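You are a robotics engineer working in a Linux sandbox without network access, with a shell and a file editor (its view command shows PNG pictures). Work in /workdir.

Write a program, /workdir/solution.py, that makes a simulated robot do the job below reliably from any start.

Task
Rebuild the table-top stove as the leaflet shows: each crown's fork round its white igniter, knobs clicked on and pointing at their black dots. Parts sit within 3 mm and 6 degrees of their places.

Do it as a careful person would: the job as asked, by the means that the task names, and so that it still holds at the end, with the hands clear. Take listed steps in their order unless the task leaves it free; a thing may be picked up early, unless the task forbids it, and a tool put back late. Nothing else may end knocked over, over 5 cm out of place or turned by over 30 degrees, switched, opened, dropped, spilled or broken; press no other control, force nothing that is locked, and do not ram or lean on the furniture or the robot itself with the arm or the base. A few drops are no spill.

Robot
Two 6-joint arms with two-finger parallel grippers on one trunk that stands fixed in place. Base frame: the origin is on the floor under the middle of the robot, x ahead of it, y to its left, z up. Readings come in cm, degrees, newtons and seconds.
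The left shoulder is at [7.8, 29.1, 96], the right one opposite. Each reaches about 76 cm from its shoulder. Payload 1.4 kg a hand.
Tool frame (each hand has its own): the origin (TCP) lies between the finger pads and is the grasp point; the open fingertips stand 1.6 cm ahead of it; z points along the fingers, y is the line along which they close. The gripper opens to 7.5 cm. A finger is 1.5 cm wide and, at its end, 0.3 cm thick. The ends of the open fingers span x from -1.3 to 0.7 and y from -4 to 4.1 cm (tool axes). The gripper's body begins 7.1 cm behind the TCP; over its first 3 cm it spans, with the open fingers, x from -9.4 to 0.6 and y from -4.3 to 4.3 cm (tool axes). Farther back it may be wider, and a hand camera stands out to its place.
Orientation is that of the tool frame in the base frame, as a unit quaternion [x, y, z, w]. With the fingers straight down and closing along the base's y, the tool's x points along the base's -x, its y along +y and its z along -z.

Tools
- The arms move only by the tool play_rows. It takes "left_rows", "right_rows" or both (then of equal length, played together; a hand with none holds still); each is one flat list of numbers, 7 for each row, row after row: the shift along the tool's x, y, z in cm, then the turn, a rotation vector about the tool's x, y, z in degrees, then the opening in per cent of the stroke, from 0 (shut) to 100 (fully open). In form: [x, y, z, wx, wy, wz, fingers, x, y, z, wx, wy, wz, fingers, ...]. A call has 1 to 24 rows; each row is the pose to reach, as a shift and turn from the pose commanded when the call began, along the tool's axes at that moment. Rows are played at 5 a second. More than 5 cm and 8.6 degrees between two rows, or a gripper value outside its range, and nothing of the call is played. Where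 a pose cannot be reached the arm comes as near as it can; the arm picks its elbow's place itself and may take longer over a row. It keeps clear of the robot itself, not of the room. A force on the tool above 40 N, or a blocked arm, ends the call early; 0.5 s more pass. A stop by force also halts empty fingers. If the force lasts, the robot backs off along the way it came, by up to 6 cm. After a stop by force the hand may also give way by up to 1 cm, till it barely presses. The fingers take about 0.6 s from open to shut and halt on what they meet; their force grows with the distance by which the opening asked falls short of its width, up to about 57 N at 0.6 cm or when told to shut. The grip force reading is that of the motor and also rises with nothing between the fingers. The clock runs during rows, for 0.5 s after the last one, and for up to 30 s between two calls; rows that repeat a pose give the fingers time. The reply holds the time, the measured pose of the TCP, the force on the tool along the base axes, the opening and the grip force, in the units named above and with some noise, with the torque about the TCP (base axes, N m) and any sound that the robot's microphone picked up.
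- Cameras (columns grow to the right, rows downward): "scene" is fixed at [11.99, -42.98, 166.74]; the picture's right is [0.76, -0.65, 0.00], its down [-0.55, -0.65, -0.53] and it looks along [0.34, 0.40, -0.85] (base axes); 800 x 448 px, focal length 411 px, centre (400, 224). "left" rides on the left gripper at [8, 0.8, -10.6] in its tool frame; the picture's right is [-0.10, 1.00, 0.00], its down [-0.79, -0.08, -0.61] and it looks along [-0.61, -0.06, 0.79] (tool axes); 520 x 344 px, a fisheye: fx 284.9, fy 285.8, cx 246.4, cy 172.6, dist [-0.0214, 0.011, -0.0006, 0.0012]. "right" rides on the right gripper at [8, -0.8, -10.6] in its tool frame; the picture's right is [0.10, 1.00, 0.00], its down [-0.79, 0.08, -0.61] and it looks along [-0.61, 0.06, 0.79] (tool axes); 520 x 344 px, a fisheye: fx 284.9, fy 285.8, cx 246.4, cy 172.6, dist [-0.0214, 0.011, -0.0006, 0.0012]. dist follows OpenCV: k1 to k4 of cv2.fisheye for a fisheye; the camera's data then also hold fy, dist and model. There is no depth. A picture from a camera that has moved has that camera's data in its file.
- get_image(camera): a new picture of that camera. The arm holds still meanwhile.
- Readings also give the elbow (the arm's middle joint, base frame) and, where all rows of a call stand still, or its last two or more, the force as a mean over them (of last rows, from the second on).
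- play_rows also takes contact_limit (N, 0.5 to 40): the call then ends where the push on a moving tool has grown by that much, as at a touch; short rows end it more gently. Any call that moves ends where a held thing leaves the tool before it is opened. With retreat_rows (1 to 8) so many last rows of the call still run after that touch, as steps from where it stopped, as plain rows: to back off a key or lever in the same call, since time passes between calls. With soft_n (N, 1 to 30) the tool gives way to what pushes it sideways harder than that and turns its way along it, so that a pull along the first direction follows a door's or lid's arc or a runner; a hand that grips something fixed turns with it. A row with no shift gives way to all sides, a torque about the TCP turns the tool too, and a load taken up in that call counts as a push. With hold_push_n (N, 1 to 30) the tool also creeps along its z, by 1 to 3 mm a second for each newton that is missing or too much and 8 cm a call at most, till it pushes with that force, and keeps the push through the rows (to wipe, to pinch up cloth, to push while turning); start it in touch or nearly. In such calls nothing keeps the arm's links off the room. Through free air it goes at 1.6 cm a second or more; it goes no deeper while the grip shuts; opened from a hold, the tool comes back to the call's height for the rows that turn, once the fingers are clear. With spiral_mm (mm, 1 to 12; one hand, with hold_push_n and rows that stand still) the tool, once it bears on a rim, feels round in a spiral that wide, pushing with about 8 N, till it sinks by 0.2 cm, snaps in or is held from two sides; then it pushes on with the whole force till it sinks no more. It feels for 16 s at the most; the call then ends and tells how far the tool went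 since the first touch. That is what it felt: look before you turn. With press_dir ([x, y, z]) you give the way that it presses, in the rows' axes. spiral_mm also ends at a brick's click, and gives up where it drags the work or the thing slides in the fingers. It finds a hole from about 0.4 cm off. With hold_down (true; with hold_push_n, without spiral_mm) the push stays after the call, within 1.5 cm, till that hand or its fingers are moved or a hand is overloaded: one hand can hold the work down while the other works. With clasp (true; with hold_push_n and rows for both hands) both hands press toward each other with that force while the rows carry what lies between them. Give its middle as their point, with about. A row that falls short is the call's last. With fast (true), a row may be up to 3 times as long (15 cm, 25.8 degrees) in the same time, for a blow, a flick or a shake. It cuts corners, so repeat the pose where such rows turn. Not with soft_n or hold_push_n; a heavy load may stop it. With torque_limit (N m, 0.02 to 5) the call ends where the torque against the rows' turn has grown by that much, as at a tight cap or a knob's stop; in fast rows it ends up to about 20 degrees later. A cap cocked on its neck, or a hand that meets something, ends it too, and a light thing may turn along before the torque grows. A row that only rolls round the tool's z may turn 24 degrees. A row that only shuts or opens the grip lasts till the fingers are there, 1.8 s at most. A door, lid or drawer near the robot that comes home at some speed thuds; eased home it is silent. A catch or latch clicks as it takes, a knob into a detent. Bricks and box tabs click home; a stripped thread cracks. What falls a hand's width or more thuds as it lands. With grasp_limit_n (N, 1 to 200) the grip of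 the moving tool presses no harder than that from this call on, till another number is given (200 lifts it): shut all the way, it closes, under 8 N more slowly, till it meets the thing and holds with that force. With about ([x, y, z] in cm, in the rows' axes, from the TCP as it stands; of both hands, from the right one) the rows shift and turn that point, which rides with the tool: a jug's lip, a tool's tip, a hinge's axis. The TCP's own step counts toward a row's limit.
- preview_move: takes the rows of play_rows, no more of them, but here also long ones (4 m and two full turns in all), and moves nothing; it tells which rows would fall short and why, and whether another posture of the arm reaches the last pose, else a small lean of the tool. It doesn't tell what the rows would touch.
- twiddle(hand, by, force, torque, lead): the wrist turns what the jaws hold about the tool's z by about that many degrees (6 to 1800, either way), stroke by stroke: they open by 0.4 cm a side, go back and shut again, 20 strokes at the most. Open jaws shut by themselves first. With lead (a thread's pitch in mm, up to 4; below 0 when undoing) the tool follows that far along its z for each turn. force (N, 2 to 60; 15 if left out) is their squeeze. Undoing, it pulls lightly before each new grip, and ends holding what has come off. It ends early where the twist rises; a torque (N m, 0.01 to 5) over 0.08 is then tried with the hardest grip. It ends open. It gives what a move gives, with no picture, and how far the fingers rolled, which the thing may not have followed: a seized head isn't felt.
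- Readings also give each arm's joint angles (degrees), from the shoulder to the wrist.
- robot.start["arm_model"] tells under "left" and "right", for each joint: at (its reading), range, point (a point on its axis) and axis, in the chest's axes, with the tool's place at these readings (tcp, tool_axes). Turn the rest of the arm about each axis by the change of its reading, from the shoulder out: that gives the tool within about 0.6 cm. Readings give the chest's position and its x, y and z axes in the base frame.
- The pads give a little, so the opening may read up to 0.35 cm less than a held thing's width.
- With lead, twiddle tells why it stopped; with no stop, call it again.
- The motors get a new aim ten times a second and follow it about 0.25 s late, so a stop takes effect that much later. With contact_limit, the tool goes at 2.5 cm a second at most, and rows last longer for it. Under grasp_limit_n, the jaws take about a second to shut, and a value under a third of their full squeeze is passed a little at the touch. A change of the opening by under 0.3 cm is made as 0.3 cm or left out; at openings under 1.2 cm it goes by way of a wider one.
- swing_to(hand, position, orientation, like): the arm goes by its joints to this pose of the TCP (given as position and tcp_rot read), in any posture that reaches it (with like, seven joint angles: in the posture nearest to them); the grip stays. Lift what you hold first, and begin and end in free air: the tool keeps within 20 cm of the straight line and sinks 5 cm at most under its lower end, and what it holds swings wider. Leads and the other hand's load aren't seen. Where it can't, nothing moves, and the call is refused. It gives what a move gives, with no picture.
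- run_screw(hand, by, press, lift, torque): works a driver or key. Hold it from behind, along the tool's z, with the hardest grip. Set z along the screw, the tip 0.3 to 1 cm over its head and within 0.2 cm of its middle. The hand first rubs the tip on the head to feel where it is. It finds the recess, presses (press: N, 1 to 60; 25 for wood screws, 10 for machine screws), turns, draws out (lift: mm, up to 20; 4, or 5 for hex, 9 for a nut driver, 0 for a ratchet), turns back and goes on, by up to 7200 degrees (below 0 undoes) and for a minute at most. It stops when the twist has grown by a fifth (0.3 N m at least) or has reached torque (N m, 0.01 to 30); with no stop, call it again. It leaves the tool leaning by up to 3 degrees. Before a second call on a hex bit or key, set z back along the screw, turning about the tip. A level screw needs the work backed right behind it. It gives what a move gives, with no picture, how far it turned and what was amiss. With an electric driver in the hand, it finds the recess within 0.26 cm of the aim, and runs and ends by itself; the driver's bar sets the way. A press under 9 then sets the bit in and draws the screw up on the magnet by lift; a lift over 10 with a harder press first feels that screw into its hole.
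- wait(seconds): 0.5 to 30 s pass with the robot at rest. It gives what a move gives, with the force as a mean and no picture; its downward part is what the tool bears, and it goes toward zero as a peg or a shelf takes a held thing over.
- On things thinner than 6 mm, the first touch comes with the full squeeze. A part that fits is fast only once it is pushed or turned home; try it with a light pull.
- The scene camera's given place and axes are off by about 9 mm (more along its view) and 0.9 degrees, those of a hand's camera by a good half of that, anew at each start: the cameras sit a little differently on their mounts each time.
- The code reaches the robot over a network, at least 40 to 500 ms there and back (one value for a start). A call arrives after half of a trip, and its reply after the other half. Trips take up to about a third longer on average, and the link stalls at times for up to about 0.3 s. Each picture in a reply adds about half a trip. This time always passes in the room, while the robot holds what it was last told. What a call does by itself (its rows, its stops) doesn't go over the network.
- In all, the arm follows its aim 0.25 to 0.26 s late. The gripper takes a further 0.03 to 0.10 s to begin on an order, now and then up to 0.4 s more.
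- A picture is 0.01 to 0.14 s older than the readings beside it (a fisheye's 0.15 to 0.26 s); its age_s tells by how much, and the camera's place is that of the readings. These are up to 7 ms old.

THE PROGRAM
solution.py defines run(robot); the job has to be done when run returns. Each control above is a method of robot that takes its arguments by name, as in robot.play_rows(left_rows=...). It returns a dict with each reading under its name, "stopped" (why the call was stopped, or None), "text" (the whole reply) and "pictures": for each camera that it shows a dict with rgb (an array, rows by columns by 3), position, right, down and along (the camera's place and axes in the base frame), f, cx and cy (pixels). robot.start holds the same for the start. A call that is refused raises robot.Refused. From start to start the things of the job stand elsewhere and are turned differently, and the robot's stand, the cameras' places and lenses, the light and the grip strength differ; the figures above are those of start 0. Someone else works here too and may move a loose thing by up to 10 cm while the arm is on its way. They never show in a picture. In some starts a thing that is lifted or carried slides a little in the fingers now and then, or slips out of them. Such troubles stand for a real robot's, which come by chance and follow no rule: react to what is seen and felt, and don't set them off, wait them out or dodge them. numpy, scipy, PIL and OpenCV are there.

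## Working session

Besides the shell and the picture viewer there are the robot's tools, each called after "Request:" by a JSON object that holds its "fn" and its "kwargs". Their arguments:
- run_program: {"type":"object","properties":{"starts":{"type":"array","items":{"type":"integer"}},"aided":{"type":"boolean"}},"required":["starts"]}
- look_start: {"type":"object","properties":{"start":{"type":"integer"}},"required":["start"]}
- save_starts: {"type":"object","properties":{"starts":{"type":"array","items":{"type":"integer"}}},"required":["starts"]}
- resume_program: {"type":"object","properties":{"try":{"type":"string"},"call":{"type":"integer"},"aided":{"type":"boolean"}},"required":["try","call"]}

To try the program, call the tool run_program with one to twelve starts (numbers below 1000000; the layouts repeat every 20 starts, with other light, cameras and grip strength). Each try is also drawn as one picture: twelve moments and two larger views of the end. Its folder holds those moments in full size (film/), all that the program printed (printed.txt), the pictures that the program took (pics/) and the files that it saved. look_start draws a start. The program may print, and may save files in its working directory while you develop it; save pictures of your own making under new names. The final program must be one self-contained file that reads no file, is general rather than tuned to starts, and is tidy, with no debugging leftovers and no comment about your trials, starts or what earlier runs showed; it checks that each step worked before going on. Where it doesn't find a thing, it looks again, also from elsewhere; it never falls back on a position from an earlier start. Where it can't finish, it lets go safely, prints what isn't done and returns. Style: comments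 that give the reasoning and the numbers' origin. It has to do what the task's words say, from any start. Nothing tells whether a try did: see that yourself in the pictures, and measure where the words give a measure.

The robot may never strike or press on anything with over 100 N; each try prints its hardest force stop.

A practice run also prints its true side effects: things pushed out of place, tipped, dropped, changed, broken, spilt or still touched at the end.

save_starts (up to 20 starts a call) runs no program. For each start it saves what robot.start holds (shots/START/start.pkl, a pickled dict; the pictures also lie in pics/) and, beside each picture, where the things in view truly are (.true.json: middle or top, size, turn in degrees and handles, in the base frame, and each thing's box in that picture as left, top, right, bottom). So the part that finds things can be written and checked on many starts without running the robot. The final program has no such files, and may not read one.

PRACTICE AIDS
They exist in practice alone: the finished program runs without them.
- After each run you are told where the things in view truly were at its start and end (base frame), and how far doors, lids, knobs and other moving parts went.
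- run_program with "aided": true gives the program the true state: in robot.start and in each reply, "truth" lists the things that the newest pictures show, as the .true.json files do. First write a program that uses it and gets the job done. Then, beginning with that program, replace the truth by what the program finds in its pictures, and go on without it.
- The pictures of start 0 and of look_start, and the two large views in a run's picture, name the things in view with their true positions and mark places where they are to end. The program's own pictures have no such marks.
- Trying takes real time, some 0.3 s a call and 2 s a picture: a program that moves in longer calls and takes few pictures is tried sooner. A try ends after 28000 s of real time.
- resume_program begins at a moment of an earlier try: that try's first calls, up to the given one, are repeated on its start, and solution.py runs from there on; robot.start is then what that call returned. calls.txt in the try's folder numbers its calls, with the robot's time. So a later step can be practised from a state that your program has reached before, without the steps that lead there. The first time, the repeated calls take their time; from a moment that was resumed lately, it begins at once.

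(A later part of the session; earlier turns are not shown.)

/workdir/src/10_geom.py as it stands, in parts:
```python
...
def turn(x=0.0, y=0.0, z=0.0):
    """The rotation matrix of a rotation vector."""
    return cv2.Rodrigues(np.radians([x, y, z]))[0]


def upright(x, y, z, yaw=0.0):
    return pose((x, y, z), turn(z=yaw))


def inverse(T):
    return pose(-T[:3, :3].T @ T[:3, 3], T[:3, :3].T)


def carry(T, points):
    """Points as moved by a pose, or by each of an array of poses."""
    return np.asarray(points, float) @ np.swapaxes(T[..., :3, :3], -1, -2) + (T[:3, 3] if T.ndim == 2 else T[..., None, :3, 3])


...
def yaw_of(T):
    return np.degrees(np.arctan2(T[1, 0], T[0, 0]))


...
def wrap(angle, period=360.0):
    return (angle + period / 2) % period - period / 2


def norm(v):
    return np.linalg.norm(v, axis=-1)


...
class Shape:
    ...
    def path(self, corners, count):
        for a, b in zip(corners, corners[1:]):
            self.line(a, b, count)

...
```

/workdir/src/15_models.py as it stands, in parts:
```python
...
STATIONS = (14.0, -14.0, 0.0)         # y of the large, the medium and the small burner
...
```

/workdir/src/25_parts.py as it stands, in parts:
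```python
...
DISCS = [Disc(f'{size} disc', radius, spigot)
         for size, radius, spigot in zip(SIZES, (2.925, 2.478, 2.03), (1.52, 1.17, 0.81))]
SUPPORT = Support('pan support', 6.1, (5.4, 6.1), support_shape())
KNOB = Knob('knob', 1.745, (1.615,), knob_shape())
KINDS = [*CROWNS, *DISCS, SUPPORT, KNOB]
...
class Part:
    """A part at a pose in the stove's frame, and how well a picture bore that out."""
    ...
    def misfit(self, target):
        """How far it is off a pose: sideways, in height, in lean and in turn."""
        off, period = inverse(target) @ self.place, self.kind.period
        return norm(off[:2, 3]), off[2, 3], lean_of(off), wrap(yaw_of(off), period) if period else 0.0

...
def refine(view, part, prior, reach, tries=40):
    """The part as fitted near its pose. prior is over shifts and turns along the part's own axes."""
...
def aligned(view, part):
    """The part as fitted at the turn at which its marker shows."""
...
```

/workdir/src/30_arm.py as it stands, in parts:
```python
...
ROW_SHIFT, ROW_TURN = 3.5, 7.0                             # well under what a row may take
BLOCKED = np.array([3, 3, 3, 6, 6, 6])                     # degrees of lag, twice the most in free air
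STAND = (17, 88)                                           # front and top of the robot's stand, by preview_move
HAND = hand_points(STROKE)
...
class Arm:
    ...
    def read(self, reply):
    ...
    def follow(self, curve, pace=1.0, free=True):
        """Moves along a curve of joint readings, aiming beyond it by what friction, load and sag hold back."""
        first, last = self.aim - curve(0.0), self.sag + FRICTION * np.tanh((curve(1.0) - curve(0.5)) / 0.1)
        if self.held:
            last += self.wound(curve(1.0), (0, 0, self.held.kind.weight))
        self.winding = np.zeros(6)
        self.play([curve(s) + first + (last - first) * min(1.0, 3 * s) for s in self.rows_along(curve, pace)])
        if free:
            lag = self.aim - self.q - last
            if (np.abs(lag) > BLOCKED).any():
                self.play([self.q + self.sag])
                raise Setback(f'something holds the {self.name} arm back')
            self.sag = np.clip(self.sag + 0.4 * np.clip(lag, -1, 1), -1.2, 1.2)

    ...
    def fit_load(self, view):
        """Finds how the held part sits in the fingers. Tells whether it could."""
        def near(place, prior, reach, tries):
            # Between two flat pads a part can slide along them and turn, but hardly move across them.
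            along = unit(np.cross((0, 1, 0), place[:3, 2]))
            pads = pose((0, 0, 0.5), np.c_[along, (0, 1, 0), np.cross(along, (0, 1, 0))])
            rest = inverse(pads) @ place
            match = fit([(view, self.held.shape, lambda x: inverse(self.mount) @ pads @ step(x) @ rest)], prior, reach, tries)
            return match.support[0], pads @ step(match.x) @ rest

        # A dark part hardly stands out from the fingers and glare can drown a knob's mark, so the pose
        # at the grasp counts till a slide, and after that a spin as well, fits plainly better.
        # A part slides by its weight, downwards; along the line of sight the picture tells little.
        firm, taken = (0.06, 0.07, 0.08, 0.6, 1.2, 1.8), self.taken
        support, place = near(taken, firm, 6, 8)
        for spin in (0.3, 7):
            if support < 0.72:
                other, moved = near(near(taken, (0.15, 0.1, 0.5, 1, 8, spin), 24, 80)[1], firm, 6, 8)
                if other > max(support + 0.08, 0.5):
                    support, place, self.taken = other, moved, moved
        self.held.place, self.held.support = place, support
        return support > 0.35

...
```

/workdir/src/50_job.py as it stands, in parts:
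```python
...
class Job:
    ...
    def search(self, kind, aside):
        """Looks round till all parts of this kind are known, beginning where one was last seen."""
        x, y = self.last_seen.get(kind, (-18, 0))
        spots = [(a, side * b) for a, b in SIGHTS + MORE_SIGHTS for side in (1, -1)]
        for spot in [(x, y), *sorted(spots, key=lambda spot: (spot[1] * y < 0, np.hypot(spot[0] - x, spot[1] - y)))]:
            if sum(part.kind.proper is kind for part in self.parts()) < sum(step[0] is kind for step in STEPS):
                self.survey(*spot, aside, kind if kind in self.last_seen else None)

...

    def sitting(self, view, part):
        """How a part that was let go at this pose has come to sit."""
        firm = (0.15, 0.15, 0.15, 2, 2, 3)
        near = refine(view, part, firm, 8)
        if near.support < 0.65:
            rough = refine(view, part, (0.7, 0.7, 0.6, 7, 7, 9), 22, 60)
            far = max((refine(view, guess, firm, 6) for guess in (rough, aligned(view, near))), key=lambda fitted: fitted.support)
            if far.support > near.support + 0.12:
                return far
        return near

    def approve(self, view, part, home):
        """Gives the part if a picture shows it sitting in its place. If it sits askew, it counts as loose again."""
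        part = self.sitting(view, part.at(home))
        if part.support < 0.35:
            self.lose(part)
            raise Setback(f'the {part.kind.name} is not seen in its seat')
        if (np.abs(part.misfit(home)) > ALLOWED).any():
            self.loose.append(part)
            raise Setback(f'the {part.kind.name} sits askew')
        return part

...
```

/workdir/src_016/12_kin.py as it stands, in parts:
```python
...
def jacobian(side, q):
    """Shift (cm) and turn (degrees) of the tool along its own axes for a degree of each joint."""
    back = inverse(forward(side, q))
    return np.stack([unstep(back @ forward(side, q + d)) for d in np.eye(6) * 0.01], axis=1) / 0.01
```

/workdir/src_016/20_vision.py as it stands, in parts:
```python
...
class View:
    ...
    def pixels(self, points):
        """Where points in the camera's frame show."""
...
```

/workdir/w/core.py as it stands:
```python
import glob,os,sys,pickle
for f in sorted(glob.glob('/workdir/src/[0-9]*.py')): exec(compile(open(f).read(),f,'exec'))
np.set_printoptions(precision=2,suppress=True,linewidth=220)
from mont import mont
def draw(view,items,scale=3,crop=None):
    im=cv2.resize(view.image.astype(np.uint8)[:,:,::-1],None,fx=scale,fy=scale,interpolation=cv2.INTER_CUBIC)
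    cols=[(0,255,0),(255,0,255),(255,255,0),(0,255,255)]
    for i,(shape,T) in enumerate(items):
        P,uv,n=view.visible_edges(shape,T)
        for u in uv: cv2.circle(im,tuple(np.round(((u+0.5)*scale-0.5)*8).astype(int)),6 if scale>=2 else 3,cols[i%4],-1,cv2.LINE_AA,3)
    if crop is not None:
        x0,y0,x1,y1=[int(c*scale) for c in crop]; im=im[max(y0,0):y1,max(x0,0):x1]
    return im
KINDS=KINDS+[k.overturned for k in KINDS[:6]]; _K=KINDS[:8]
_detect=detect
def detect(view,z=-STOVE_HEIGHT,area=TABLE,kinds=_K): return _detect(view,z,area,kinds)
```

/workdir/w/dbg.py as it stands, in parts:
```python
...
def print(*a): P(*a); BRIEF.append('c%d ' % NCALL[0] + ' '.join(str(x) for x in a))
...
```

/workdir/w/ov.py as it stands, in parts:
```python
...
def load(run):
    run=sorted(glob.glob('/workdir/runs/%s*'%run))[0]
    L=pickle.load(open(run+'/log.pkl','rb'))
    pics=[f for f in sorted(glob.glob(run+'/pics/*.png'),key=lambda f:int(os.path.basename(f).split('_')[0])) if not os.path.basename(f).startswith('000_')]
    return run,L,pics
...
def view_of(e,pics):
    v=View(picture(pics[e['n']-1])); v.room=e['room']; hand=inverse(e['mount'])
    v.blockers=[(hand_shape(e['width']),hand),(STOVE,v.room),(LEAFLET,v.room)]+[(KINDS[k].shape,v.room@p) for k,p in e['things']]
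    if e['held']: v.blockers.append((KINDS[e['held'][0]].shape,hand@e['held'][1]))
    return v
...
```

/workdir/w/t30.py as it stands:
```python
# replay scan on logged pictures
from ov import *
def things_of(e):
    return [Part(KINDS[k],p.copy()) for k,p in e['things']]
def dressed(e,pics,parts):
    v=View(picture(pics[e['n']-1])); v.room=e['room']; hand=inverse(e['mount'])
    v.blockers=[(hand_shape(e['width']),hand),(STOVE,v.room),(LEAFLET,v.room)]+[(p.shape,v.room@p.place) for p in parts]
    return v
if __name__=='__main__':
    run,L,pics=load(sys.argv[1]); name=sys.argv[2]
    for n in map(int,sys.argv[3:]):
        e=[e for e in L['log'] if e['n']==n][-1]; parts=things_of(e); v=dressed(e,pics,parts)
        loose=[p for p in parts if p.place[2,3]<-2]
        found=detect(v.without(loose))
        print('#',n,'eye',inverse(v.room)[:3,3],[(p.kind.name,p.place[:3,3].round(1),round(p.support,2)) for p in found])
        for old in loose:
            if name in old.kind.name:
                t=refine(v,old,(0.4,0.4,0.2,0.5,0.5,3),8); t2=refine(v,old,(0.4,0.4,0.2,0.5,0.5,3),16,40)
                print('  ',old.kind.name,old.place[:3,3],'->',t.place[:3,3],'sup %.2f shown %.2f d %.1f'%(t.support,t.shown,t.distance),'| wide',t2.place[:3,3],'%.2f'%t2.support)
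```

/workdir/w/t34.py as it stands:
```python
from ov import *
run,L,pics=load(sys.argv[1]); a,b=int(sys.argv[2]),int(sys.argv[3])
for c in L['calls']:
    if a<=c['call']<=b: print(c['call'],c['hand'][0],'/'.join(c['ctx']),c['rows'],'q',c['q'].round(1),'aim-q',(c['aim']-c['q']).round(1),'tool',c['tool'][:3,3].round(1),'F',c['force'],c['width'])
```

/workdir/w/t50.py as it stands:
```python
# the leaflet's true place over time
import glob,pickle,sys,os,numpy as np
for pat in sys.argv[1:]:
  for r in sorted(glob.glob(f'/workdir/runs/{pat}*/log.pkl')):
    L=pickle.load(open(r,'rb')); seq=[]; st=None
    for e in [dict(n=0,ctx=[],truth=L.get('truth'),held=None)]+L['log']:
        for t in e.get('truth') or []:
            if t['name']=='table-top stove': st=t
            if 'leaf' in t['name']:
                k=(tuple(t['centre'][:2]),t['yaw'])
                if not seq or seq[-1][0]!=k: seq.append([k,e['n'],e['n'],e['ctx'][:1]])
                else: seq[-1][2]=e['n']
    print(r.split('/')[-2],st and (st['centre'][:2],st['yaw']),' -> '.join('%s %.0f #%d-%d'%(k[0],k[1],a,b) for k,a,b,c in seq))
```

```bash
cd /workdir/w && python t50.py 023 | cut -c1-170; cd ..; grep -c TIGHT runs/023_*/log.txt | tr '\n' ' '; echo; grep -h TIGHT runs/023_*/log.txt | cut -c1-140 | head -20; echo; grep -n -B14 -A8 'askew' runs/023_start0/log.txt | cut -c1-170; grep -n -B7 -A14 'holds the' runs/023_start0/log.txt | cut -c1-170
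```

```text
023_start0 ([60.2, 2.3], -90.0) (83.1, 1.2) -91 #2-151
023_start10 ([61.2, -11.4], -93.0) (84.4, -11.0) -90 #2-129
023_start11 ([56.4, -6.1], -91.0) (79.4, -6.0) -90 #2-117
023_start13 ([56.1, 9.5], -89.0) (79.4, 9.0) -90 #2-143
023_start15 ([60.0, -6.0], -90.0) (83.2, -8.2) -88 #2-117
023_start17 ([55.4, 8.1], -87.0) (79.4, 9.0) -90 #2-123
023_start2 ([56.6, 5.3], -91.0) (79.4, 4.0) -90 #2-122
023_start3 ([60.4, -1.8], -89.0) (84.4, -1.0) -90 #2-131
023_start4 ([55.8, 0.1], -90.0) (78.8, 1.2) -88 #2-129
023_start5 ([60.8, -8.6], -90.0) (83.5, -6.2) -91 #2-121
023_start7 ([65.3, -3.5], -89.0) (89.4, -1.0) -90 #5-137
023_start9 ([66.1, -12.0], -91.0) (89.4, -12.4) -90 #2-159
runs/023_start0/log.txt:0 runs/023_start10/log.txt:0 runs/023_start11/log.txt:0 runs/023_start13/log.txt:0 runs/023_start15/log.txt:0 runs/023_start17/log.txt:0 runs/023_start2/log.txt:0 runs/023_start3/log.txt:0 runs/023_start4/log.txt:0 runs/023_start5/log.txt:0 runs/023_start7/log.txt:0 runs/023_start9/log.txt:0 

181-  #69 c297 fix 0.64/398 d0.04 load 0.46  [-0.   0.  -0.   0.2  0.3  0. ] at [3.   0.03 2.56] lean 0.2 yaw 44.8 w 3.96
182-  push_in c297 
183-    press 1 [2.84 0.25 1.53] [-1.8, -1.2, 1.4]
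184-    #70 c301 fix 0.64/406 d0.13 load 0.50  [-0.   0.  -0.1  0.3  0.1 -0. ] at [2.97 0.1  1.68] lean 0.2 yaw 45.2 w 3.96
185-  let_go c301 
186-    press 1 [3.07 0.13 1.71] [1.4, 0.1, 1.1]
187-  #71 c306 fix 0.63/316 d0.16
188-  SITS small disc 0.64 [ 0.09 -0.04  0.65  0.  ]
189-review c306 
190-  survey c306 [  0. -14.]
191-    #72 c309 fix 0.66/671 d0.36
192-    loose 6 k(-20,-12) k(-18,-19) ps(13,-33) ps(-14,35) ps(3,33) k(-19,21)
193-  SITS medium disc 0.78 [ 0.49 -0.36  0.94  0.  ]
194-clear_hand c309 
195:  Setback: the medium disc sits askew.
196-TAKE medium disc right [  3.47 -13.85   1.28] tilt 35 head 30 cost 6.8 final c310
197-  #73 c313 fix 0.65/508 d0.36
198-  loose 7 k(-20,-12) k(-18,-19) ps(13,-33) ps(-14,35) ps(3,33) k(-19,21) md(3,-14^)
199-  close [  3.39 -13.77   1.36] -0.0 miss [-0.03  0.09 -4.84]
200-  #74 c316 fix 0.67/432 d0.13
201-  close [  3.23 -13.86   1.45] -0.0 miss [-0.18 -0.04 -0.16]
202-  #75 c320 fix 0.68/452 d0.06
203-  close [  3.18 -13.9    1.49] -0.0 miss [-0.05  0.01  0.08]
400-  let_go c651 
401-    press 0 [-7.84  0.3   0.35] [-1.5, 0.5, 2.2]
402-  #148 c656 fix 0.53/236 d0.13
403-  SITS knob 0.66 [0.13 0.08 2.23 1.15]
404-review c656 
405-  survey c656 [ 0. 14.]
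406-clear_hand c658 
407:  Setback: something holds the left arm back.
408-review c659 
409-  survey c659 [ 0. 14.]
410-    #149 c662 fix 0.68/226 d0.10
411-    loose 0 
412-  SITS pan support 0.53 [ 0.13  0.04  0.48 -0.23]
413-  SITS knob 0.80 [ 0.06 -0.02  0.43 -0.29]
414-  survey c662 [0. 0.]
415-    #150 c665 fix 0.73/225 d0.15
416-    loose 0 
417-  SITS pan support 0.58 [ 0.05  0.04  0.19 -0.26]
418-  SITS knob 0.85 [ 0.03 -0.01  0.56  0.72]
419-  survey c665 [  0. -14.]
420-    #151 c669 fix 0.69/258 d0.21
421-    loose 0 
```

```bash
cd /workdir; grep -n 'TAKE knob' runs/023_start9/log.txt | cut -c1-150; awk '/TAKE knob/{f=1} f' runs/023_start9/log.txt | cut -c1-175 | head -60; python - <<'EOF'
import pickle
L=pickle.load(open('/workdir/runs/023_start9/log.pkl','rb'))
print(L['log'][-1]['truth'][0]); print(L['log'][-1]['truth'][-2])
EOF
```

```text
329:TAKE knob left [-17.32  19.2   -4.78] tilt 35 head 18 cost 5.1 final c578
362:TAKE knob right [-16.79 -21.62  -4.84] tilt 19 head 27 cost 1.2 final c644
384:TAKE knob right [-23.71 -17.72  -4.78] tilt 0 head -45 cost 8.4 [-17. -20.] c680
397:TAKE knob right [-17.26 -19.95  -4.75] tilt 30 head -29 cost 2.6 final c699
TAKE knob left [-17.32  19.2   -4.78] tilt 35 head 18 cost 5.1 final c578
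  #125 c581 fix 0.66/140 d0.23
  loose 3 k(-17,-22) k(-17,19) k(-24,-18)
  close [-17.28  19.23  -4.76] 38.7 miss [ 0.31  0.21 -4.35]
  #126 c584 fix 0.52/125 d0.06
  close [-17.27  19.44  -4.84] 39.9 miss [ 0.1   0.17 -0.08]
seat c586 
  #127 c589 fix 0.69/374 d0.46 load 0.63 SLID [ 0.3 -0.  -0.2 -0.6 -1.8 -0.1] at [-8.44 13.94  4.52] lean 2.7 yaw -0.1 w 3.21
  #128 c595 fix 0.62/352 d0.08 load 0.62  [ 0.  -0.  -0.   0.2  0.4 -0.1] at [-7.56 14.07  1.57] lean 0.4 yaw -0.0 w 3.21
  push_in c595 
    press 1 [-6.99 13.78  1.47] [-1.6, 1.7, 4.4]
    #129 c599 fix 0.63/334 d0.11 load 0.69 SLID [ 0.1 -0.1 -0.1 -1.9 -1.7 -0.1] at [-7.03 13.82  1.56] lean 1.2 yaw 0.0 w 3.21
  #130 c604 fix 0.63/366 d0.11 load 0.69  [ 0.  -0.  -0.  -0.1 -0.1 -0.1] at [-7.64 13.89  1.56] lean 0.3 yaw 0.2 w 3.21
  #131 c609 fix 0.63/372 d0.04 load 0.72  [ 0.  -0.   0.  -0.2 -0.3 -0.1] at [-7.53 13.94  1.85] lean 0.5 yaw -0.0 w 3.21
  push_in c609 
    press 1 [-6.81 13.71  1.46] [0.9, -1.1, 5.7]
    #132 c613 fix 0.62/348 d0.15 load 0.77 SLID [ 0.1 -0.1 -0.  -2.1 -2.3 -3.1] at [-6.91 13.61  1.53] lean 0.6 yaw 2.9 w 3.21
  #133 c619 fix 0.60/383 d0.10 load 0.79  [ 0.   0.   0.  -0.1 -0.  -0.2] at [-7.66 14.11  1.76] lean 0.2 yaw -0.0 w 3.21
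  push_in c619 
    press 1 [-7.13 13.83  1.45] [-0.7, 0.4, 4.6]
    #134 c623 fix 0.56/359 d0.11 load 0.76  [ 0.  -0.  -0.  -0.3 -0.5 -0.2] at [-7.08 13.81  1.52] lean 1.3 yaw 0.1 w 3.21
  #135 c628 fix 0.62/386 d0.16 load 0.79  [ 0.  -0.   0.  -0.4 -0.5 -0.2] at [-7.52 14.21  1.8 ] lean 0.4 yaw 0.2 w 3.21
  #136 c634 fix 0.59/362 d0.11 load 0.77  [ 0.   0.  -0.  -0.3 -0.3 -0.2] at [-7.66 14.1   1.55] lean 0.1 yaw 0.1 w 3.21
  push_in c634 
    SOUND heard: snap
    press 1 [-7.98 14.06  0.25] [0.8, 0.6, 3.3]
    #137 c638 fix 0.49/309 d0.08 load 0.72  [ 0.  -0.  -0.  -0.2 -0.2  0. ] at [-7.89 14.24  0.26] lean 0.4 yaw -0.1 w 3.21
  click c638 
    press 1 [-7.87 14.28  0.25] [-2.52, 0.78, 2.2]
  let_go c639 
    press 0 [-7.78 14.32  0.38] [0.0, 0.0, 3.0]
  #138 c644 fix 0.63/414 d0.13
  SITS knob 0.73 [ 0.05  0.02  1.54 -1.35]
TAKE knob right [-16.79 -21.62  -4.84] tilt 19 head 27 cost 1.2 final c644
  #139 c648 fix 0.61/152 d0.21
  loose 2 k(-17,-22) k(-24,-18)
  close [-16.74 -21.62  -4.9 ] 43.6 miss [-0.52  0.07 -4.89]
  #140 c651 fix NO 0.81/17 d0.10 marks 0.78/185 d0.13
  close [-16.77 -21.64  -4.86] 43.3 miss [ 0.18 -0.14 -0.16]
  #141 c655 fix NO 0.83/18 d0.08 marks 0.80/184 d0.05
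  close [-16.77 -21.64  -4.84] 43.5 miss [-0.03 -0.1   0.17]
seat c657 
  #142 c660 fix 0.67/241 d0.15 load 0.72 SLID [ 0.3 -0.2 -0.1 -1.5 -4.3  0. ] at [ -8.17 -13.94   4.46] lean 4.6 yaw 0.1 w 3.23
  #143 c666 fix 0.71/197 d0.09 load 0.62  [ 0.   0.   0.  -0.1 -0.4 -0.1] at [ -7.74 -13.95   1.55] lean 0.8 yaw 0.4 w 3.23
  #144 c670 fix 0.70/191 d0.05 load 0.62  [ 0.   0.   0.  -0.1 -0.4 -0.2] at [ -7.61 -13.97   1.64] lean 0.3 yaw -0.0 w 3.23
  push_in c670 
    SOUND heard: snap
    press 1 [ -7.81 -13.9    0.17] [-3.0, 0.9, 2.7]
    #145 c674 fix 0.71/177 d0.07 load 0.69  [-0.   0.   0.   0.5  0.9 -0.5] at [ -7.72 -13.98   0.27] lean 1.4 yaw -0.1 w 3.23
  click c674 
    press 1 [ -7.74 -14.01   0.26] [-0.14, 0.72, 2.55]
  let_go c675 
    press 0 [ -7.72 -13.94   0.29] [-2.6, 1.0, 2.2]
  #146 c680 fix 0.56/247 d0.08
  SITS knob 0.78 [0.04 0.05 1.18 0.24]
TAKE knob right [-23.71 -17.72  -4.78] tilt 0 head -45 cost 8.4 [-17. -20.] c680
  #147 c683 fix NO 0.62/58 d0.34 marks 0.68/93 d0.29
  loose 1 k(-24,-18)
  close [-23.73 -17.7   -4.74] 165.6 miss [-0.27  0.15 -4.97]
  #148 c687 fix NO 0.64/38 d0.09 marks 0.71/93 d0.20
{'name': 'table-top stove', 'centre': [66.1, -12.0, 77.4], 'size': [43.0, 22.0, 6.8], 'yaw': -91.0, 'tilt': 0, 'foot_top_z': [74.0, 80.8]}
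{'name': 'red stove knob', 'centre': [58.3, -25.9, 80.2], 'size': [3.6, 3.6, 2.4], 'yaw': -90.0, 'tilt': 0, 'foot_top_z': [79.0, 81.4]}
```

```bash
cd /workdir/w; tail -22 ../runs/023_start9/log.txt | cut -c1-150; python ov.py 023_start9 126 128 133 137 138 159 -z 4 ; python - <<'EOF'
import pickle
L=pickle.load(open('/workdir/runs/023_start9/log.pkl','rb'))
for e in L['log']:
    if 125<=e['n']<=139: print(e['n'],[(t['centre'],t['yaw'],t['tilt']) for t in e['truth'] if 'knob' in t['name'] and t['centre'][1]>-5], [t['yaw'] for t in e['truth'] if 'stove' in t['name'] and 'knob' not in t['name']])
EOF
python t34.py 023_start0 654 662 | cut -c1-220
```

```text
  click c723 
    press 1 [-7.67 -0.01  0.19] [-2.43, -0.63, 2.58]
  let_go c724 
    press 0 [-7.67  0.07  0.23] [0.3, -0.4, 3.7]
  #156 c729 fix 0.54/223 d0.14
  SITS knob 0.78 [ 0.1   0.06  1.37 -1.43]
review c729 
  survey c729 [  0. -14.]
    #157 c732 fix 0.75/188 d0.20
    loose 0 
  SITS pan support 0.65 [ 0.13 -0.03  0.28  0.09]
  SITS knob 0.84 [0.02 0.04 0.79 0.38]
  survey c732 [0. 0.]
    #158 c735 fix 0.62/224 d0.19
    loose 0 
  SITS pan support 0.61 [ 0.06  0.03  0.19 -0.86]
  SITS knob 0.79 [ 0.06  0.06  0.6  -0.72]
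  survey c735 [ 0. 14.]
    #159 c739 fix 0.63/297 d0.63
    loose 0 
  SITS pan support 0.64 [ 0.08  0.06  0.19 -0.36]
  SITS knob 0.79 [ 0.05  0.01  0.99 -1.56]
125 [([49.1, 7.4, 75.2], -51.0, 0)] [-91.0]
126 [([49.1, 7.4, 75.2], -51.0, 0)] [-91.0]
127 [([58.1, 1.8, 84.4], -92.0, 1)] [-91.0]
128 [([59.0, 2.0, 81.4], -92.0, 2)] [-91.0]
129 [([59.6, 1.6, 81.4], -92.0, 1)] [-91.0]
130 [([59.0, 1.7, 81.4], -92.0, 1)] [-91.0]
131 [([59.1, 1.8, 81.7], -92.0, 1)] [-91.0]
132 [([59.7, 1.4, 81.4], -92.0, 1)] [-91.0]
133 [([58.9, 2.0, 81.7], -95.0, 1)] [-91.0]
134 [([59.5, 1.7, 81.4], -95.0, 2)] [-91.0]
135 [([59.1, 2.1, 81.7], -95.0, 0)] [-91.0]
136 [([58.9, 2.0, 81.5], -95.0, 0)] [-91.0]
137 [([58.7, 2.1, 80.2], -96.0, 0)] [-91.0]
138 [([58.7, 2.1, 80.2], -96.0, 0)] [-91.0]
139 [([58.7, 2.1, 80.2], -96.0, 0)] [-91.0]
654 l seat/let_go 5 q [ 33.7  35.9  95.5   2.5 101.7  12.4] aim-q [ 0.  -0.5 -0.4  0.4 -0.   0.1] tool [-8.2  0.2  7. ] F [-0.2, -0.1, 0.3] 4.63
657 l review/survey 8 q [14.3 60.5 30.3 73.1 89.9  0.3] aim-q [-0.2 -1.1  2.7 -1.4 -0.3 -0.2] tool [-4.  15.  11.8] F [-3.6, 1.2, -0.2] 7.49
658 l review/survey 1 q [14.4 60.9 28.8 74.  89.9  0.4] aim-q [-0.1 -0.6  1.6 -1.  -0.  -0. ] tool [-3.9 14.9 12.1] F [-2.9, 0.4, -1.0] 7.49
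659 l clear_hand 4 q [14.5 61.2 23.6 78.9 89.9  0.4] aim-q [ 0.2 -0.2  0.4 -0.2  0.1  0.4] tool [-4.5 14.9 14.1] F [0.8, -0.6, 0.4] 7.49
660 l review/survey 4 q [14.3 57.8 35.7 70.5 89.8  0.4] aim-q [-0.1  0.5 -1.5  0.7 -0.1 -0.3] tool [-4.4 15.1 11.7] F [0.4, -0.4, -0.1] 7.49
```

View /workdir/w/a.png

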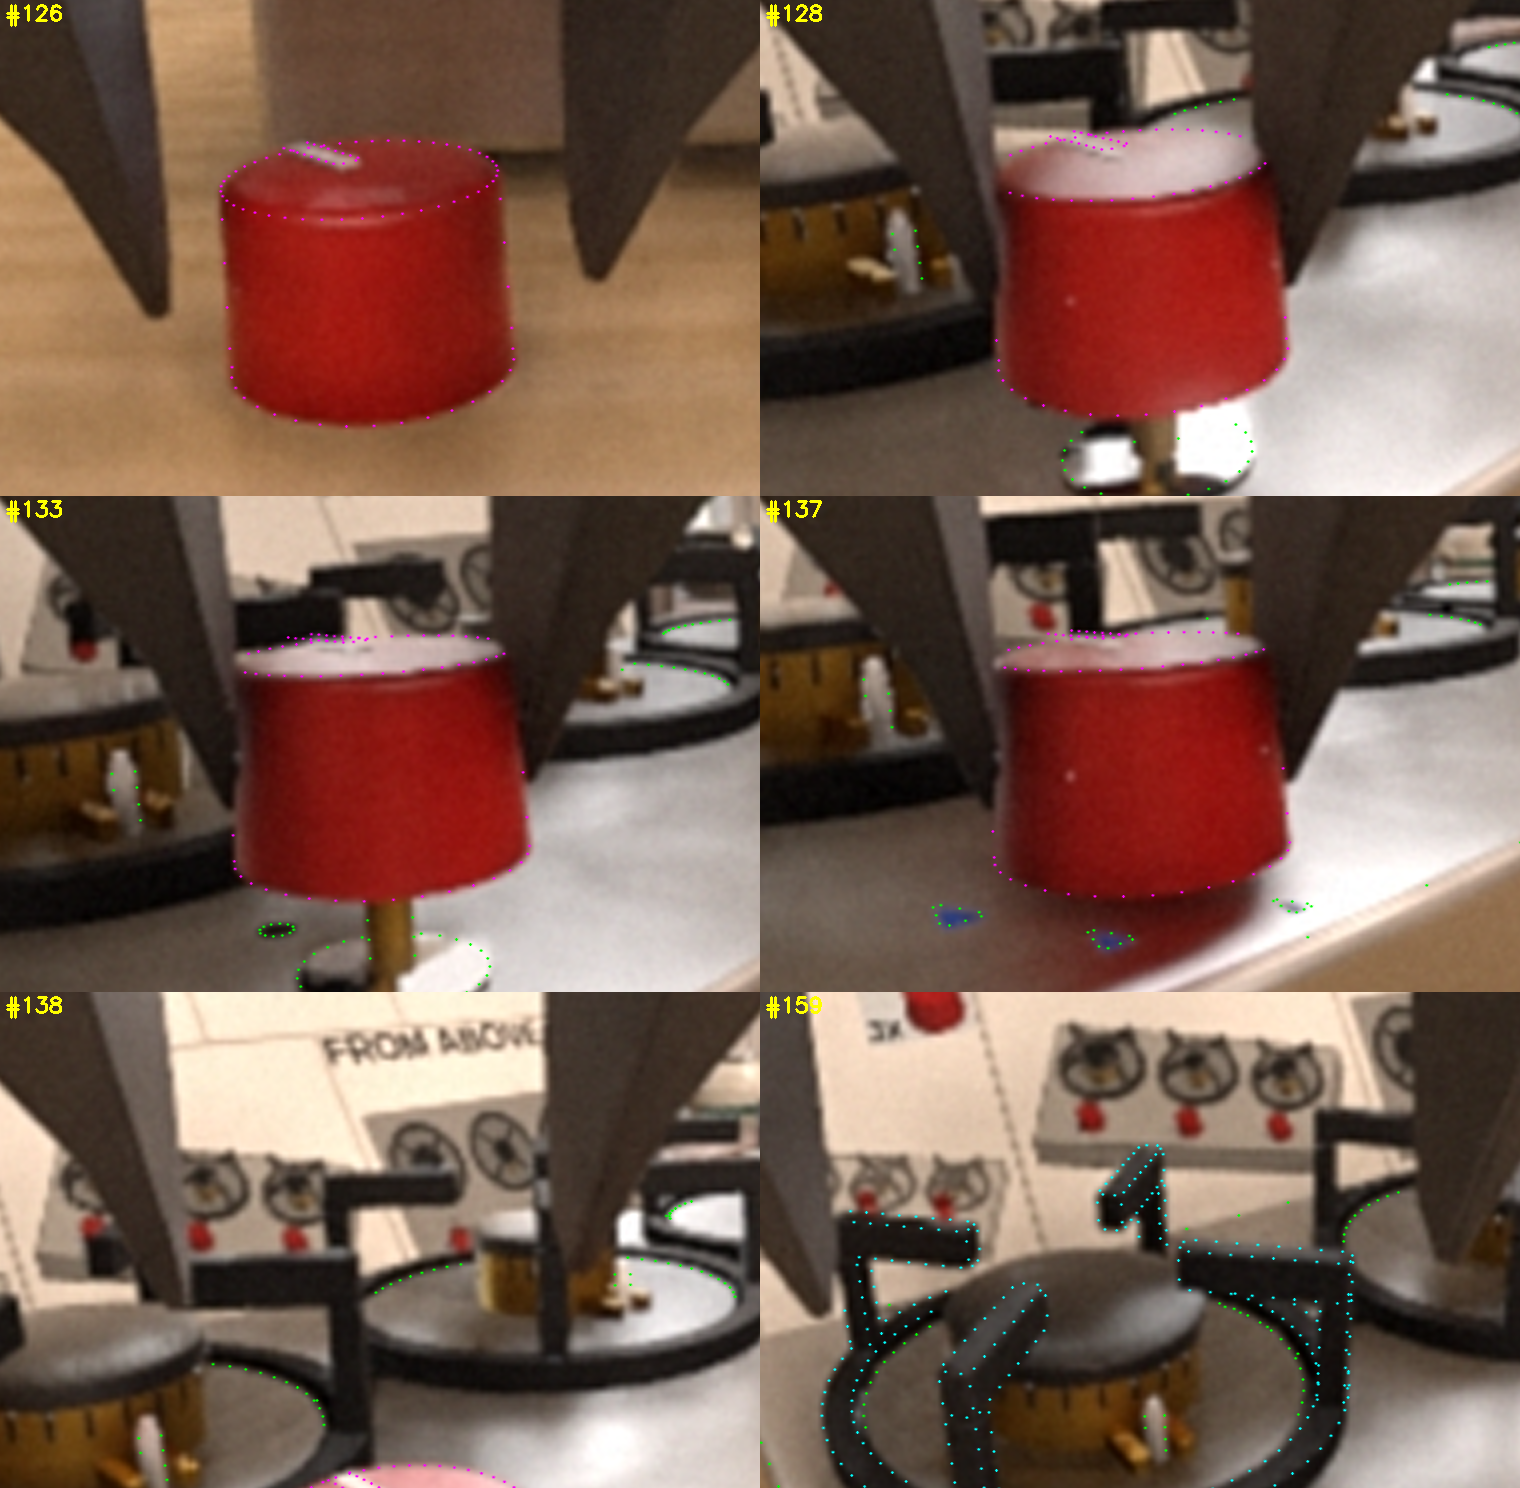

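```bash
cd /workdir/w; cat > t54.py <<'EOF'
# true spin of held parts versus the estimate
from ov import *
rows=[]
for r in sorted(glob.glob('/workdir/runs/01[2-8]*')+glob.glob('/workdir/runs/02[2-9]*')):
    try: L=pickle.load(open(r+'/log.pkl','rb'))
    except Exception: continue
    if not L.get('truth'): continue
    seq=[];prev=None
    def flush(seq):
        if len(seq)>1: rows.append((os.path.basename(r),seq))
    for e in L['log']:
        if not e['held'] or not e['truth'] or KINDS[e['held'][0]].period==0:
            flush(seq); seq=[]; continue
        kind=KINDS[e['held'][0]]; T=e['tool']@e['held'][1]
        st=[t for t in e['truth'] if t['name']=='table-top stove']
        if not st: continue
        S=upright(*st[0]['centre'][:2],78.75,st[0]['yaw']+90); W=S@T
        c=[t for t in e['truth'] if kind.name.split()[-1] in t['name'] and norm(np.array(t['centre'][:2])-W[:2,3])<2.5]
        if not c: continue
        true=wrap(c[0]['yaw']+90-yaw_of(S@e['tool']@(seq[0][4] if seq else e['held'][1])),kind.period)
        seq.append((e['n'],kind.name,true,wrap(c[0]['yaw']+90-yaw_of(W),kind.period),e['held'][1]))
    flush(seq)
import collections
by=collections.defaultdict(list)
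for name,seq in rows:
    t=np.array([s[2] for s in seq]); err=np.array([s[3] for s in seq]); k=seq[0][1].split()[-1]
    by[k].append((t[-1]-t[0],err[0],err[-1]))
    if np.ptp(t)>2.6 or np.abs(err).max()>2.9: print(name,'#%d'%seq[0][0],seq[0][1],'true spin',(t-t[0]).round(0),'err',err.round(0))
for k,v in by.items(): v=np.array(v); print(k,len(v),'mean',v.mean(0),'sd',v.std(0))
EOF
python t54.py | cut -c1-200 | tail -50
```

```text
012_start3 #14 knob true spin [ 0.  0. -0.  0.  0.] err [4. 4. 3. 4. 4.]
012_start3 #22 knob true spin [  0.  -0.  -1.  -1.  -1.  -4. -15. -15.] err [-2. -2. -3. -2. -3. -6. -8. -7.]
013_start9 #171 knob true spin [ 0.  0.  0.  0.  0. -0.  0.  0.] err [3. 3. 3. 3. 3. 3. 3. 3.]
015_start9 #40 small crown true spin [ 0.  0.  1.  1.  0.  1. -0.] err [3. 3. 4. 4. 4. 3. 1.]
023_start7 #43 small crown true spin [ 0. -0.  0. -1.] err [4. 4. 3. 2.]
023_start9 #127 knob true spin [ 0.  0. -0. -0.  0.  0.  0. -0. -0.  0. -1.] err [-1. -1. -1. -1. -1. -4. -4. -4. -4. -4. -5.]
knob 108 mean [-0.14  0.16  0.11] sd [1.48 1.01 1.3 ]
crown 114 mean [-0.04  0.26  0.17] sd [0.43 0.69 0.67]
support 90 mean [0.03 0.06 0.12] sd [0.43 0.43 0.38]
```

```bash
cd /workdir/w; cat > t55.py <<'EOF'
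# power of the seated-knob turn check: start from a home turned by +-7 degrees
from ov import *
from t30 import things_of
import collections
res=collections.defaultdict(list)
def variants(v,p):
    a=Job.sitting(None,v,p)
    b=refine(v,a,(0.05,0.05,0.02,0.2,0.2,10),6,24)
    return dict(now=a,wide=b)
for r in sorted(glob.glob('/workdir/runs/02[2-3]*')):
    L=pickle.load(open(r+'/log.pkl','rb')); pics=[f for f in sorted(glob.glob(r+'/pics/*.png'),key=lambda f:int(os.path.basename(f).split('_')[0])) if not os.path.basename(f).startswith('000_')]
    for e in L['log']:
        if 'home' not in e or e['found'][0][0]!=7: continue
        home=upright(*e['home'][:3,3]); st=[t for t in e['truth'] if t['name']=='table-top stove'][0]
        S=upright(*st['centre'][:2],78.75,st['yaw']+90); W=S@home
        c=[t for t in e['truth'] if 'knob' in t['name'] and norm(np.array(t['centre'][:2])-W[:2,3])<1.5]
        if not c: continue
        true=c[0]['yaw']-st['yaw']
        e2=dict(e); e2['things']=[t for t in e['things'] if norm(t[1][:3,3]-home[:3,3])>1]; v=view_of(e2,pics)
        eye=inverse(v.room)[:3,3]-home[:3,3]-(0,0,2.4); el=np.degrees(np.arcsin(eye[2]/norm(eye)))
        for d in (-7,0,7):
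            for k,p in variants(v,Part(KNOB,home@upright(0,0,0,d))).items():
                res[e['ctx'][-1],k,d].append((yaw_of(p.place)-true,el,norm(eye)))
        if abs(true)>3: print(os.path.basename(r),e['n'],true,{k:round(x[-1][0]+true,1) for k,x in res.items() if k[0]==e['ctx'][-1]})
for k,x in sorted(res.items()): x=np.array(x); print(k,len(x),'err mean %.1f sd %.1f max %.1f'%(x[:,0].mean(),x[:,0].std(),np.abs(x[:,0]).max()),'elev %.0f..%.0f dist %.0f'%(x[:,1].min(),x[:,1].max(),x[:,2].mean()))
EOF
python t55.py | cut -c1-260
```

```text
023_start9 138 -5.0 {('seat', 'now', -7): np.float64(-6.4), ('seat', 'wide', -7): np.float64(-5.9), ('seat', 'now', 0): np.float64(-1.3), ('seat', 'wide', 0): np.float64(-4.1), ('seat', 'now', 7): np.float64(4.7), ('seat', 'wide', 7): np.float64(-2.3)}
023_start9 159 -5.0 {('survey', 'now', -7): np.float64(-5.8), ('survey', 'wide', -7): np.float64(-4.8), ('survey', 'now', 0): np.float64(-1.6), ('survey', 'wide', 0): np.float64(-3.2), ('survey', 'now', 7): np.float64(3.5), ('survey', 'wide', 7): np.float64(-2
('seat', 'now', -7) 39 err mean -3.4 sd 0.9 max 6.1 elev 24..63 dist 16
('seat', 'now', 0) 39 err mean -0.0 sd 0.8 max 3.7 elev 24..63 dist 16
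('seat', 'now', 7) 39 err mean 3.3 sd 1.2 max 9.7 elev 24..63 dist 16
('seat', 'wide', -7) 39 err mean -0.9 sd 0.7 max 3.3 elev 24..63 dist 16
('seat', 'wide', 0) 39 err mean 0.1 sd 0.6 max 1.1 elev 24..63 dist 16
('seat', 'wide', 7) 39 err mean 1.0 sd 0.8 max 4.2 elev 24..63 dist 16
('survey', 'now', -7) 39 err mean -3.8 sd 0.8 max 5.7 elev 40..75 dist 19
('survey', 'now', 0) 39 err mean -0.1 sd 0.8 max 3.4 elev 40..75 dist 19
('survey', 'now', 7) 39 err mean 3.5 sd 1.0 max 8.5 elev 40..75 dist 19
('survey', 'wide', -7) 39 err mean -1.0 sd 0.6 max 2.6 elev 40..75 dist 19
('survey', 'wide', 0) 39 err mean -0.0 sd 0.7 max 1.8 elev 40..75 dist 19
('survey', 'wide', 7) 39 err mean 0.8 sd 0.7 max 3.0 elev 40..75 dist 19
```

```bash
cd /workdir/w; cat > t56.py <<'EOF'
from ov import *
run,L,pics=load('023_start0')
for n in (72,73,74):
    e=[e for e in L['log'] if e['n']==n][-1]; home=DISCS[1].home(-14)
    e2=dict(e); e2['things']=[t for t in e['things'] if t[0]!=4]; v=view_of(e2,pics)
    p=Part(DISCS[1],home); firm=(0.15,0.15,0.15,2,2,3)
    near=refine(v,p,firm,8); rough=refine(v,p,(0.7,0.7,0.6,7,7,9),22,60); far=refine(v,rough,firm,6)
    print(n,[(round(x.support,2),np.round(x.misfit(home),2)) for x in (near,rough,far)],[t['centre'] for t in e['truth'] if 'medium' in t['name']])
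    if n==72:
        u=v.pixels(carry(v.room@home,(0,0,0.5))); box=(u[0]-55,u[1]-45,u[0]+55,u[1]+45)
        cv2.imwrite('a.png',np.hstack([draw(v,it,5,box)[::-1,::-1] for it in ([],[(p.shape,v.room@near.place)],[(p.shape,v.room@far.place)])]))
EOF
python t56.py
```

```text
72 [(np.float64(0.64), array([0.08, 0.03, 0.45, 0.  ])), (np.float64(0.66), array([ 0.48, -0.36,  1.  ,  0.  ])), (np.float64(0.78), array([ 0.49, -0.36,  0.94,  0.  ]))] [[62.7, -11.7, 80.2], [63.3, -11.7, 81.0]]
73 [(np.float64(0.75), array([0.08, 0.01, 0.41, 0.  ])), (np.float64(0.75), array([0.08, 0.02, 0.53, 0.  ])), (np.float64(0.74), array([0.08, 0.02, 0.55, 0.  ]))] [[62.7, -11.7, 80.2], [63.3, -11.7, 81.0]]
74 [(np.float64(0.61), array([ 0.09, -0.01,  1.55,  0.  ])), (np.float64(0.65), array([ 0.22, -0.12,  1.76,  0.  ])), (np.float64(0.66), array([ 0.21, -0.12,  1.79,  0.  ]))] [[62.7, -11.7, 80.2], [63.3, -11.7, 81.0]]
```

View /workdir/w/a.png

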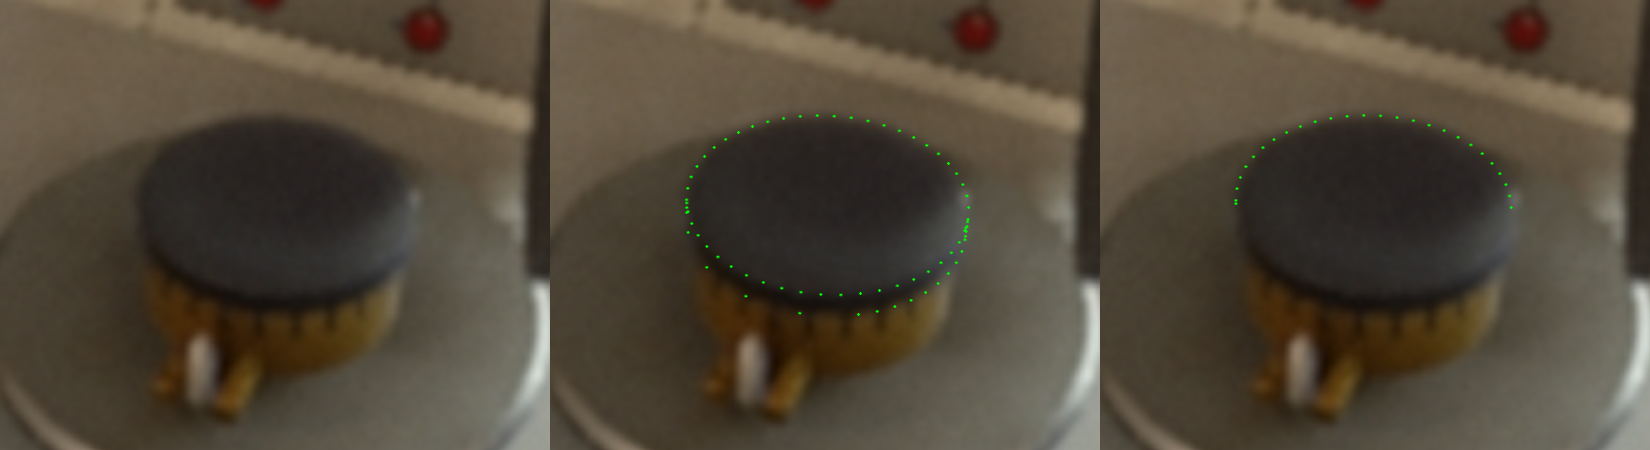

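```bash
cd /workdir && python - <<'EOF'
p='src/30_arm.py'; s=open(p).read()
old=s[s.index("        # A dark part hardly stands out"):s.index("        self.held.place, self.held.support = place, support")]
new='''        # A dark part hardly stands out from the fingers and glare can drown a knob's mark, so the pose
        # at the grasp counts till a slide fits plainly better. A part slides by its weight, downwards,
        # and does not spin about its own axis; along the line of sight the picture tells little.
        firm = (0.06, 0.07, 0.08, 0.6, 1.2, 1.8)
        support, place = near(self.taken, firm, 6, 8)
        if support < 0.72:
            slid = near(self.taken, (0.15, 0.1, 0.5, 1, 8, 0.3), 24, 80)[1]
            other, moved = near(slid, firm, 6, 8)
            if other > max(support + 0.08, 0.5):
                support, place, self.taken = other, moved, slid
'''
s=s.replace(old,new)
s=s.replace('''BLOCKED = np.array([3, 3, 3, 6, 6, 6])                     # degrees of lag, twice the most in free air
''','''BLOCKED = (2.5, 6.0)                                       # the tool's lag (cm, degrees): twice the most in free air
''')
s=s.replace('''            lag = self.aim - self.q - last
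            if (np.abs(lag) > BLOCKED).any():
''','''            lag = self.aim - self.q - last
            if (norm((jacobian(self.side, self.q) @ lag).reshape(2, 3)) > BLOCKED).any():
''')
open(p,'w').write(s)
p='src/50_job.py'; s=open(p).read()
old=s[s.index("    def sitting("):s.index("    def approve(")]
new='''    def sitting(self, view, part):
        """How a part that was let go at this pose has come to sit."""
        def merit(fitted):  # a fit that sinks into the part below hides its worst edges there
            return fitted.support * min(1.0, fitted.shown / (near.shown + 1e-9))

        firm = (0.15, 0.15, 0.15, 2, 2, 3)
        best = near = refine(view, part, firm, 8)
        if near.support < 0.65:
            rough = refine(view, part, (0.7, 0.7, 0.6, 7, 7, 9), 22, 60)
            far = max((refine(view, guess, firm, 6) for guess in (rough, aligned(view, near))), key=merit)
            best = far if merit(far) > near.support + 0.12 else near
        # A mark has so few edges that the firm fit shows only half of a wrong turn.
        return refine(view, best, (0.05, 0.05, 0.02, 0.2, 0.2, 15), 6, 24)

'''
s=s.replace(old,new)
open(p,'w').write(s)
EOF
cd w && cat > t57.py <<'EOF'
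# seated-part check replay for all kinds, and tool-space lags
from ov import *
import collections
res=collections.defaultdict(list); lags=[]
for r in sorted(glob.glob('/workdir/runs/02[2-3]*')):
    L=pickle.load(open(r+'/log.pkl','rb')); pics=[f for f in sorted(glob.glob(r+'/pics/*.png'),key=lambda f:int(os.path.basename(f).split('_')[0])) if not os.path.basename(f).startswith('000_')]
    for c in L['calls']:
        if c['ctx'][-1:] in (['survey'],['take'],['seat']): lags.append(norm((jacobian(1 if c['hand']=='left' else -1,c['q'])@(c['aim']-c['q'])).reshape(2,3)))
    for e in L['log']:
        if 'home' not in e: continue
        for k,pl in e['found']:
            kind=KINDS[k]; y=min(STATIONS,key=lambda y:abs(y-pl[1,3])); home=kind.home(y)@upright(0,0,0,90*round(yaw_of(pl)/90) if kind is SUPPORT else 0)
            st=[t for t in e['truth'] if t['name']=='table-top stove'][0]; W=upright(*st['centre'][:2],78.75,st['yaw']+90)@home
            c=[t for t in e['truth'] if kind.name.split()[-1] in t['name'] and norm(np.array(t['centre'][:2])-W[:2,3])<1.5]
            true=wrap(c[0]['yaw']-st['yaw'],kind.period) if c and kind.period else 0
            e2=dict(e); e2['things']=[t for t in e['things'] if not (t[0]==k and norm(t[1][:3,3]-home[:3,3])<1)]; v=view_of(e2,pics)
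            for d in (-8,0,8) if kind.period else (0,):
                p=Job.sitting(None,v,Part(kind,home@upright(0,0,0,d))); m=p.misfit(home)
                res[kind.name.split()[-1],d].append((*m[:3],m[3]-true,p.support))
for k,x in sorted(res.items()): x=np.array(x); print(k,len(x),'mean',x.mean(0),'sd',x.std(0),'max',np.abs(x[:,:4]).max(0),'min sup %.2f'%x[:,4].min())
lags=np.array(lags); print(np.percentile(lags,[50,99,100],axis=0))
EOF
python t57.py
```

```text
('crown', -8) 78 mean [ 0.03  0.02  0.51 -1.81  0.8 ] sd [0.02 0.01 0.27 3.22 0.06] max [ 0.08  0.05  1.07 11.57] min sup 0.64
('crown', 0) 78 mean [0.03 0.02 0.35 0.09 0.82] sd [0.01 0.01 0.16 0.64 0.05] max [0.07 0.05 0.72 1.71] min sup 0.65
('crown', 8) 78 mean [0.03 0.02 0.46 2.21 0.8 ] sd [0.01 0.01 0.21 3.07 0.06] max [ 0.07  0.05  0.85 10.19] min sup 0.59
('disc', 0) 80 mean [ 0.07 -0.01  0.41  0.    0.75] sd [0.03 0.03 0.22 0.   0.06] max [0.13 0.09 1.06 0.  ] min sup 0.55
('knob', -8) 78 mean [ 0.05  0.01  0.81 -0.97  0.84] sd [0.02 0.04 0.37 0.66 0.04] max [0.12 0.13 2.69 3.58] min sup 0.65
('knob', 0) 78 mean [0.05 0.01 0.57 0.01 0.84] sd [0.02 0.03 0.35 0.61 0.04] max [0.13 0.13 2.24 1.8 ] min sup 0.68
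('knob', 8) 78 mean [0.05 0.01 0.88 0.91 0.84] sd [0.02 0.03 0.3  0.75 0.04] max [0.13 0.12 1.81 4.46] min sup 0.66
('support', -8) 117 mean [ 0.09 -0.01  0.25 -0.17  0.67] sd [0.04 0.04 0.19 0.4  0.05] max [0.21 0.12 1.78 1.  ] min sup 0.52
('support', 0) 117 mean [ 0.09 -0.01  0.23 -0.16  0.67] sd [0.04 0.04 0.13 0.39 0.05] max [0.2  0.12 0.59 1.  ] min sup 0.53
('support', 8) 117 mean [ 0.09 -0.01  0.25 -0.13  0.67] sd [0.04 0.04 0.2  0.43 0.05] max [0.23 0.12 1.69 1.85] min sup 0.49
[[0.39 0.6 ]
 [3.08 4.67]
 [3.71 5.59]]
```

```bash
cd /workdir && python - <<'EOF'
import glob,re,collections,numpy as np
pe=collections.defaultdict(list); post=[]
for r in sorted(glob.glob('runs/016*')+glob.glob('runs/02[23]*')):
    t=open(r+'/log.txt').read()
    for b in t.split('\nTAKE ')[1:]:
        if 'push_in' not in b: continue
        k=re.match(r'(?:\w+ )?(crown|disc|support|knob)',b).group(1); tilt=int(re.search(r'tilt (\d+)',b).group(1))
        n=b.count('push_in'); pe[k].append(n)
        if n>2: print(r,k,n,'tilt',tilt,'SLID' if 'SLID' in b.split('push_in')[0] else '')
        if k=='knob':
            m=re.findall(r'at \[\s*(\S+)\s+(\S+)\s+(\S+?)\s*\]',b.split('push_in')[-1])
            if m: x,y,z=map(float,m[0]); post.append((x+7.6,y-14*round(y/14),z-0.18,tilt,'SLID' in b.split('push_in')[0],n))
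for k,v in pe.items(): print(k,sorted(collections.Counter(v).items()))
post=np.array(post)
for s in (0,1):
    for lo,hi in ((0,20),(20,70)):
        x=post[(post[:,4]==s)&(post[:,3]>=lo)&(post[:,3]<hi)]; print('slid',s,'tilt',lo,hi,len(x),x[:,:3].mean(0).round(2),x[:,:3].std(0).round(2),'pecks',x[:,5].mean().round(2))
EOF
```

```text
runs/016_start12 knob 3 tilt 35 SLID
runs/016_start13 disc 4 tilt 52 
runs/016_start18 disc 3 tilt 46 
runs/016_start18 disc 3 tilt 35 SLID
runs/016_start18 knob 3 tilt 35 SLID
runs/016_start8 knob 3 tilt 14 
runs/023_start0 knob 7 tilt 25 SLID
runs/023_start13 disc 7 tilt 52 
runs/023_start3 disc 3 tilt 46 SLID
runs/023_start7 disc 3 tilt 52 SLID
runs/023_start9 crown 3 tilt 58 
runs/023_start9 knob 4 tilt 35 SLID
crown [(1, 73), (2, 1), (3, 1)]
disc [(1, 69), (2, 1), (3, 4), (4, 1), (7, 1)]
support [(1, 75)]
knob [(1, 70), (3, 3), (4, 1), (7, 1)]
slid 0 tilt 0 20 49 [-0.02 -0.01  0.14] [0.05 0.05 0.04] pecks 1.04
slid 0 tilt 20 70 14 [-0.03  0.01  0.09] [0.06 0.05 0.04] pecks 1.0
slid 1 tilt 0 20 3 [-0.05 -0.03  0.14] [0.07 0.04 0.05] pecks 1.0
slid 1 tilt 20 70 9 [-0.16  0.08  0.18] [0.11 0.11 0.06] pecks 2.44
```

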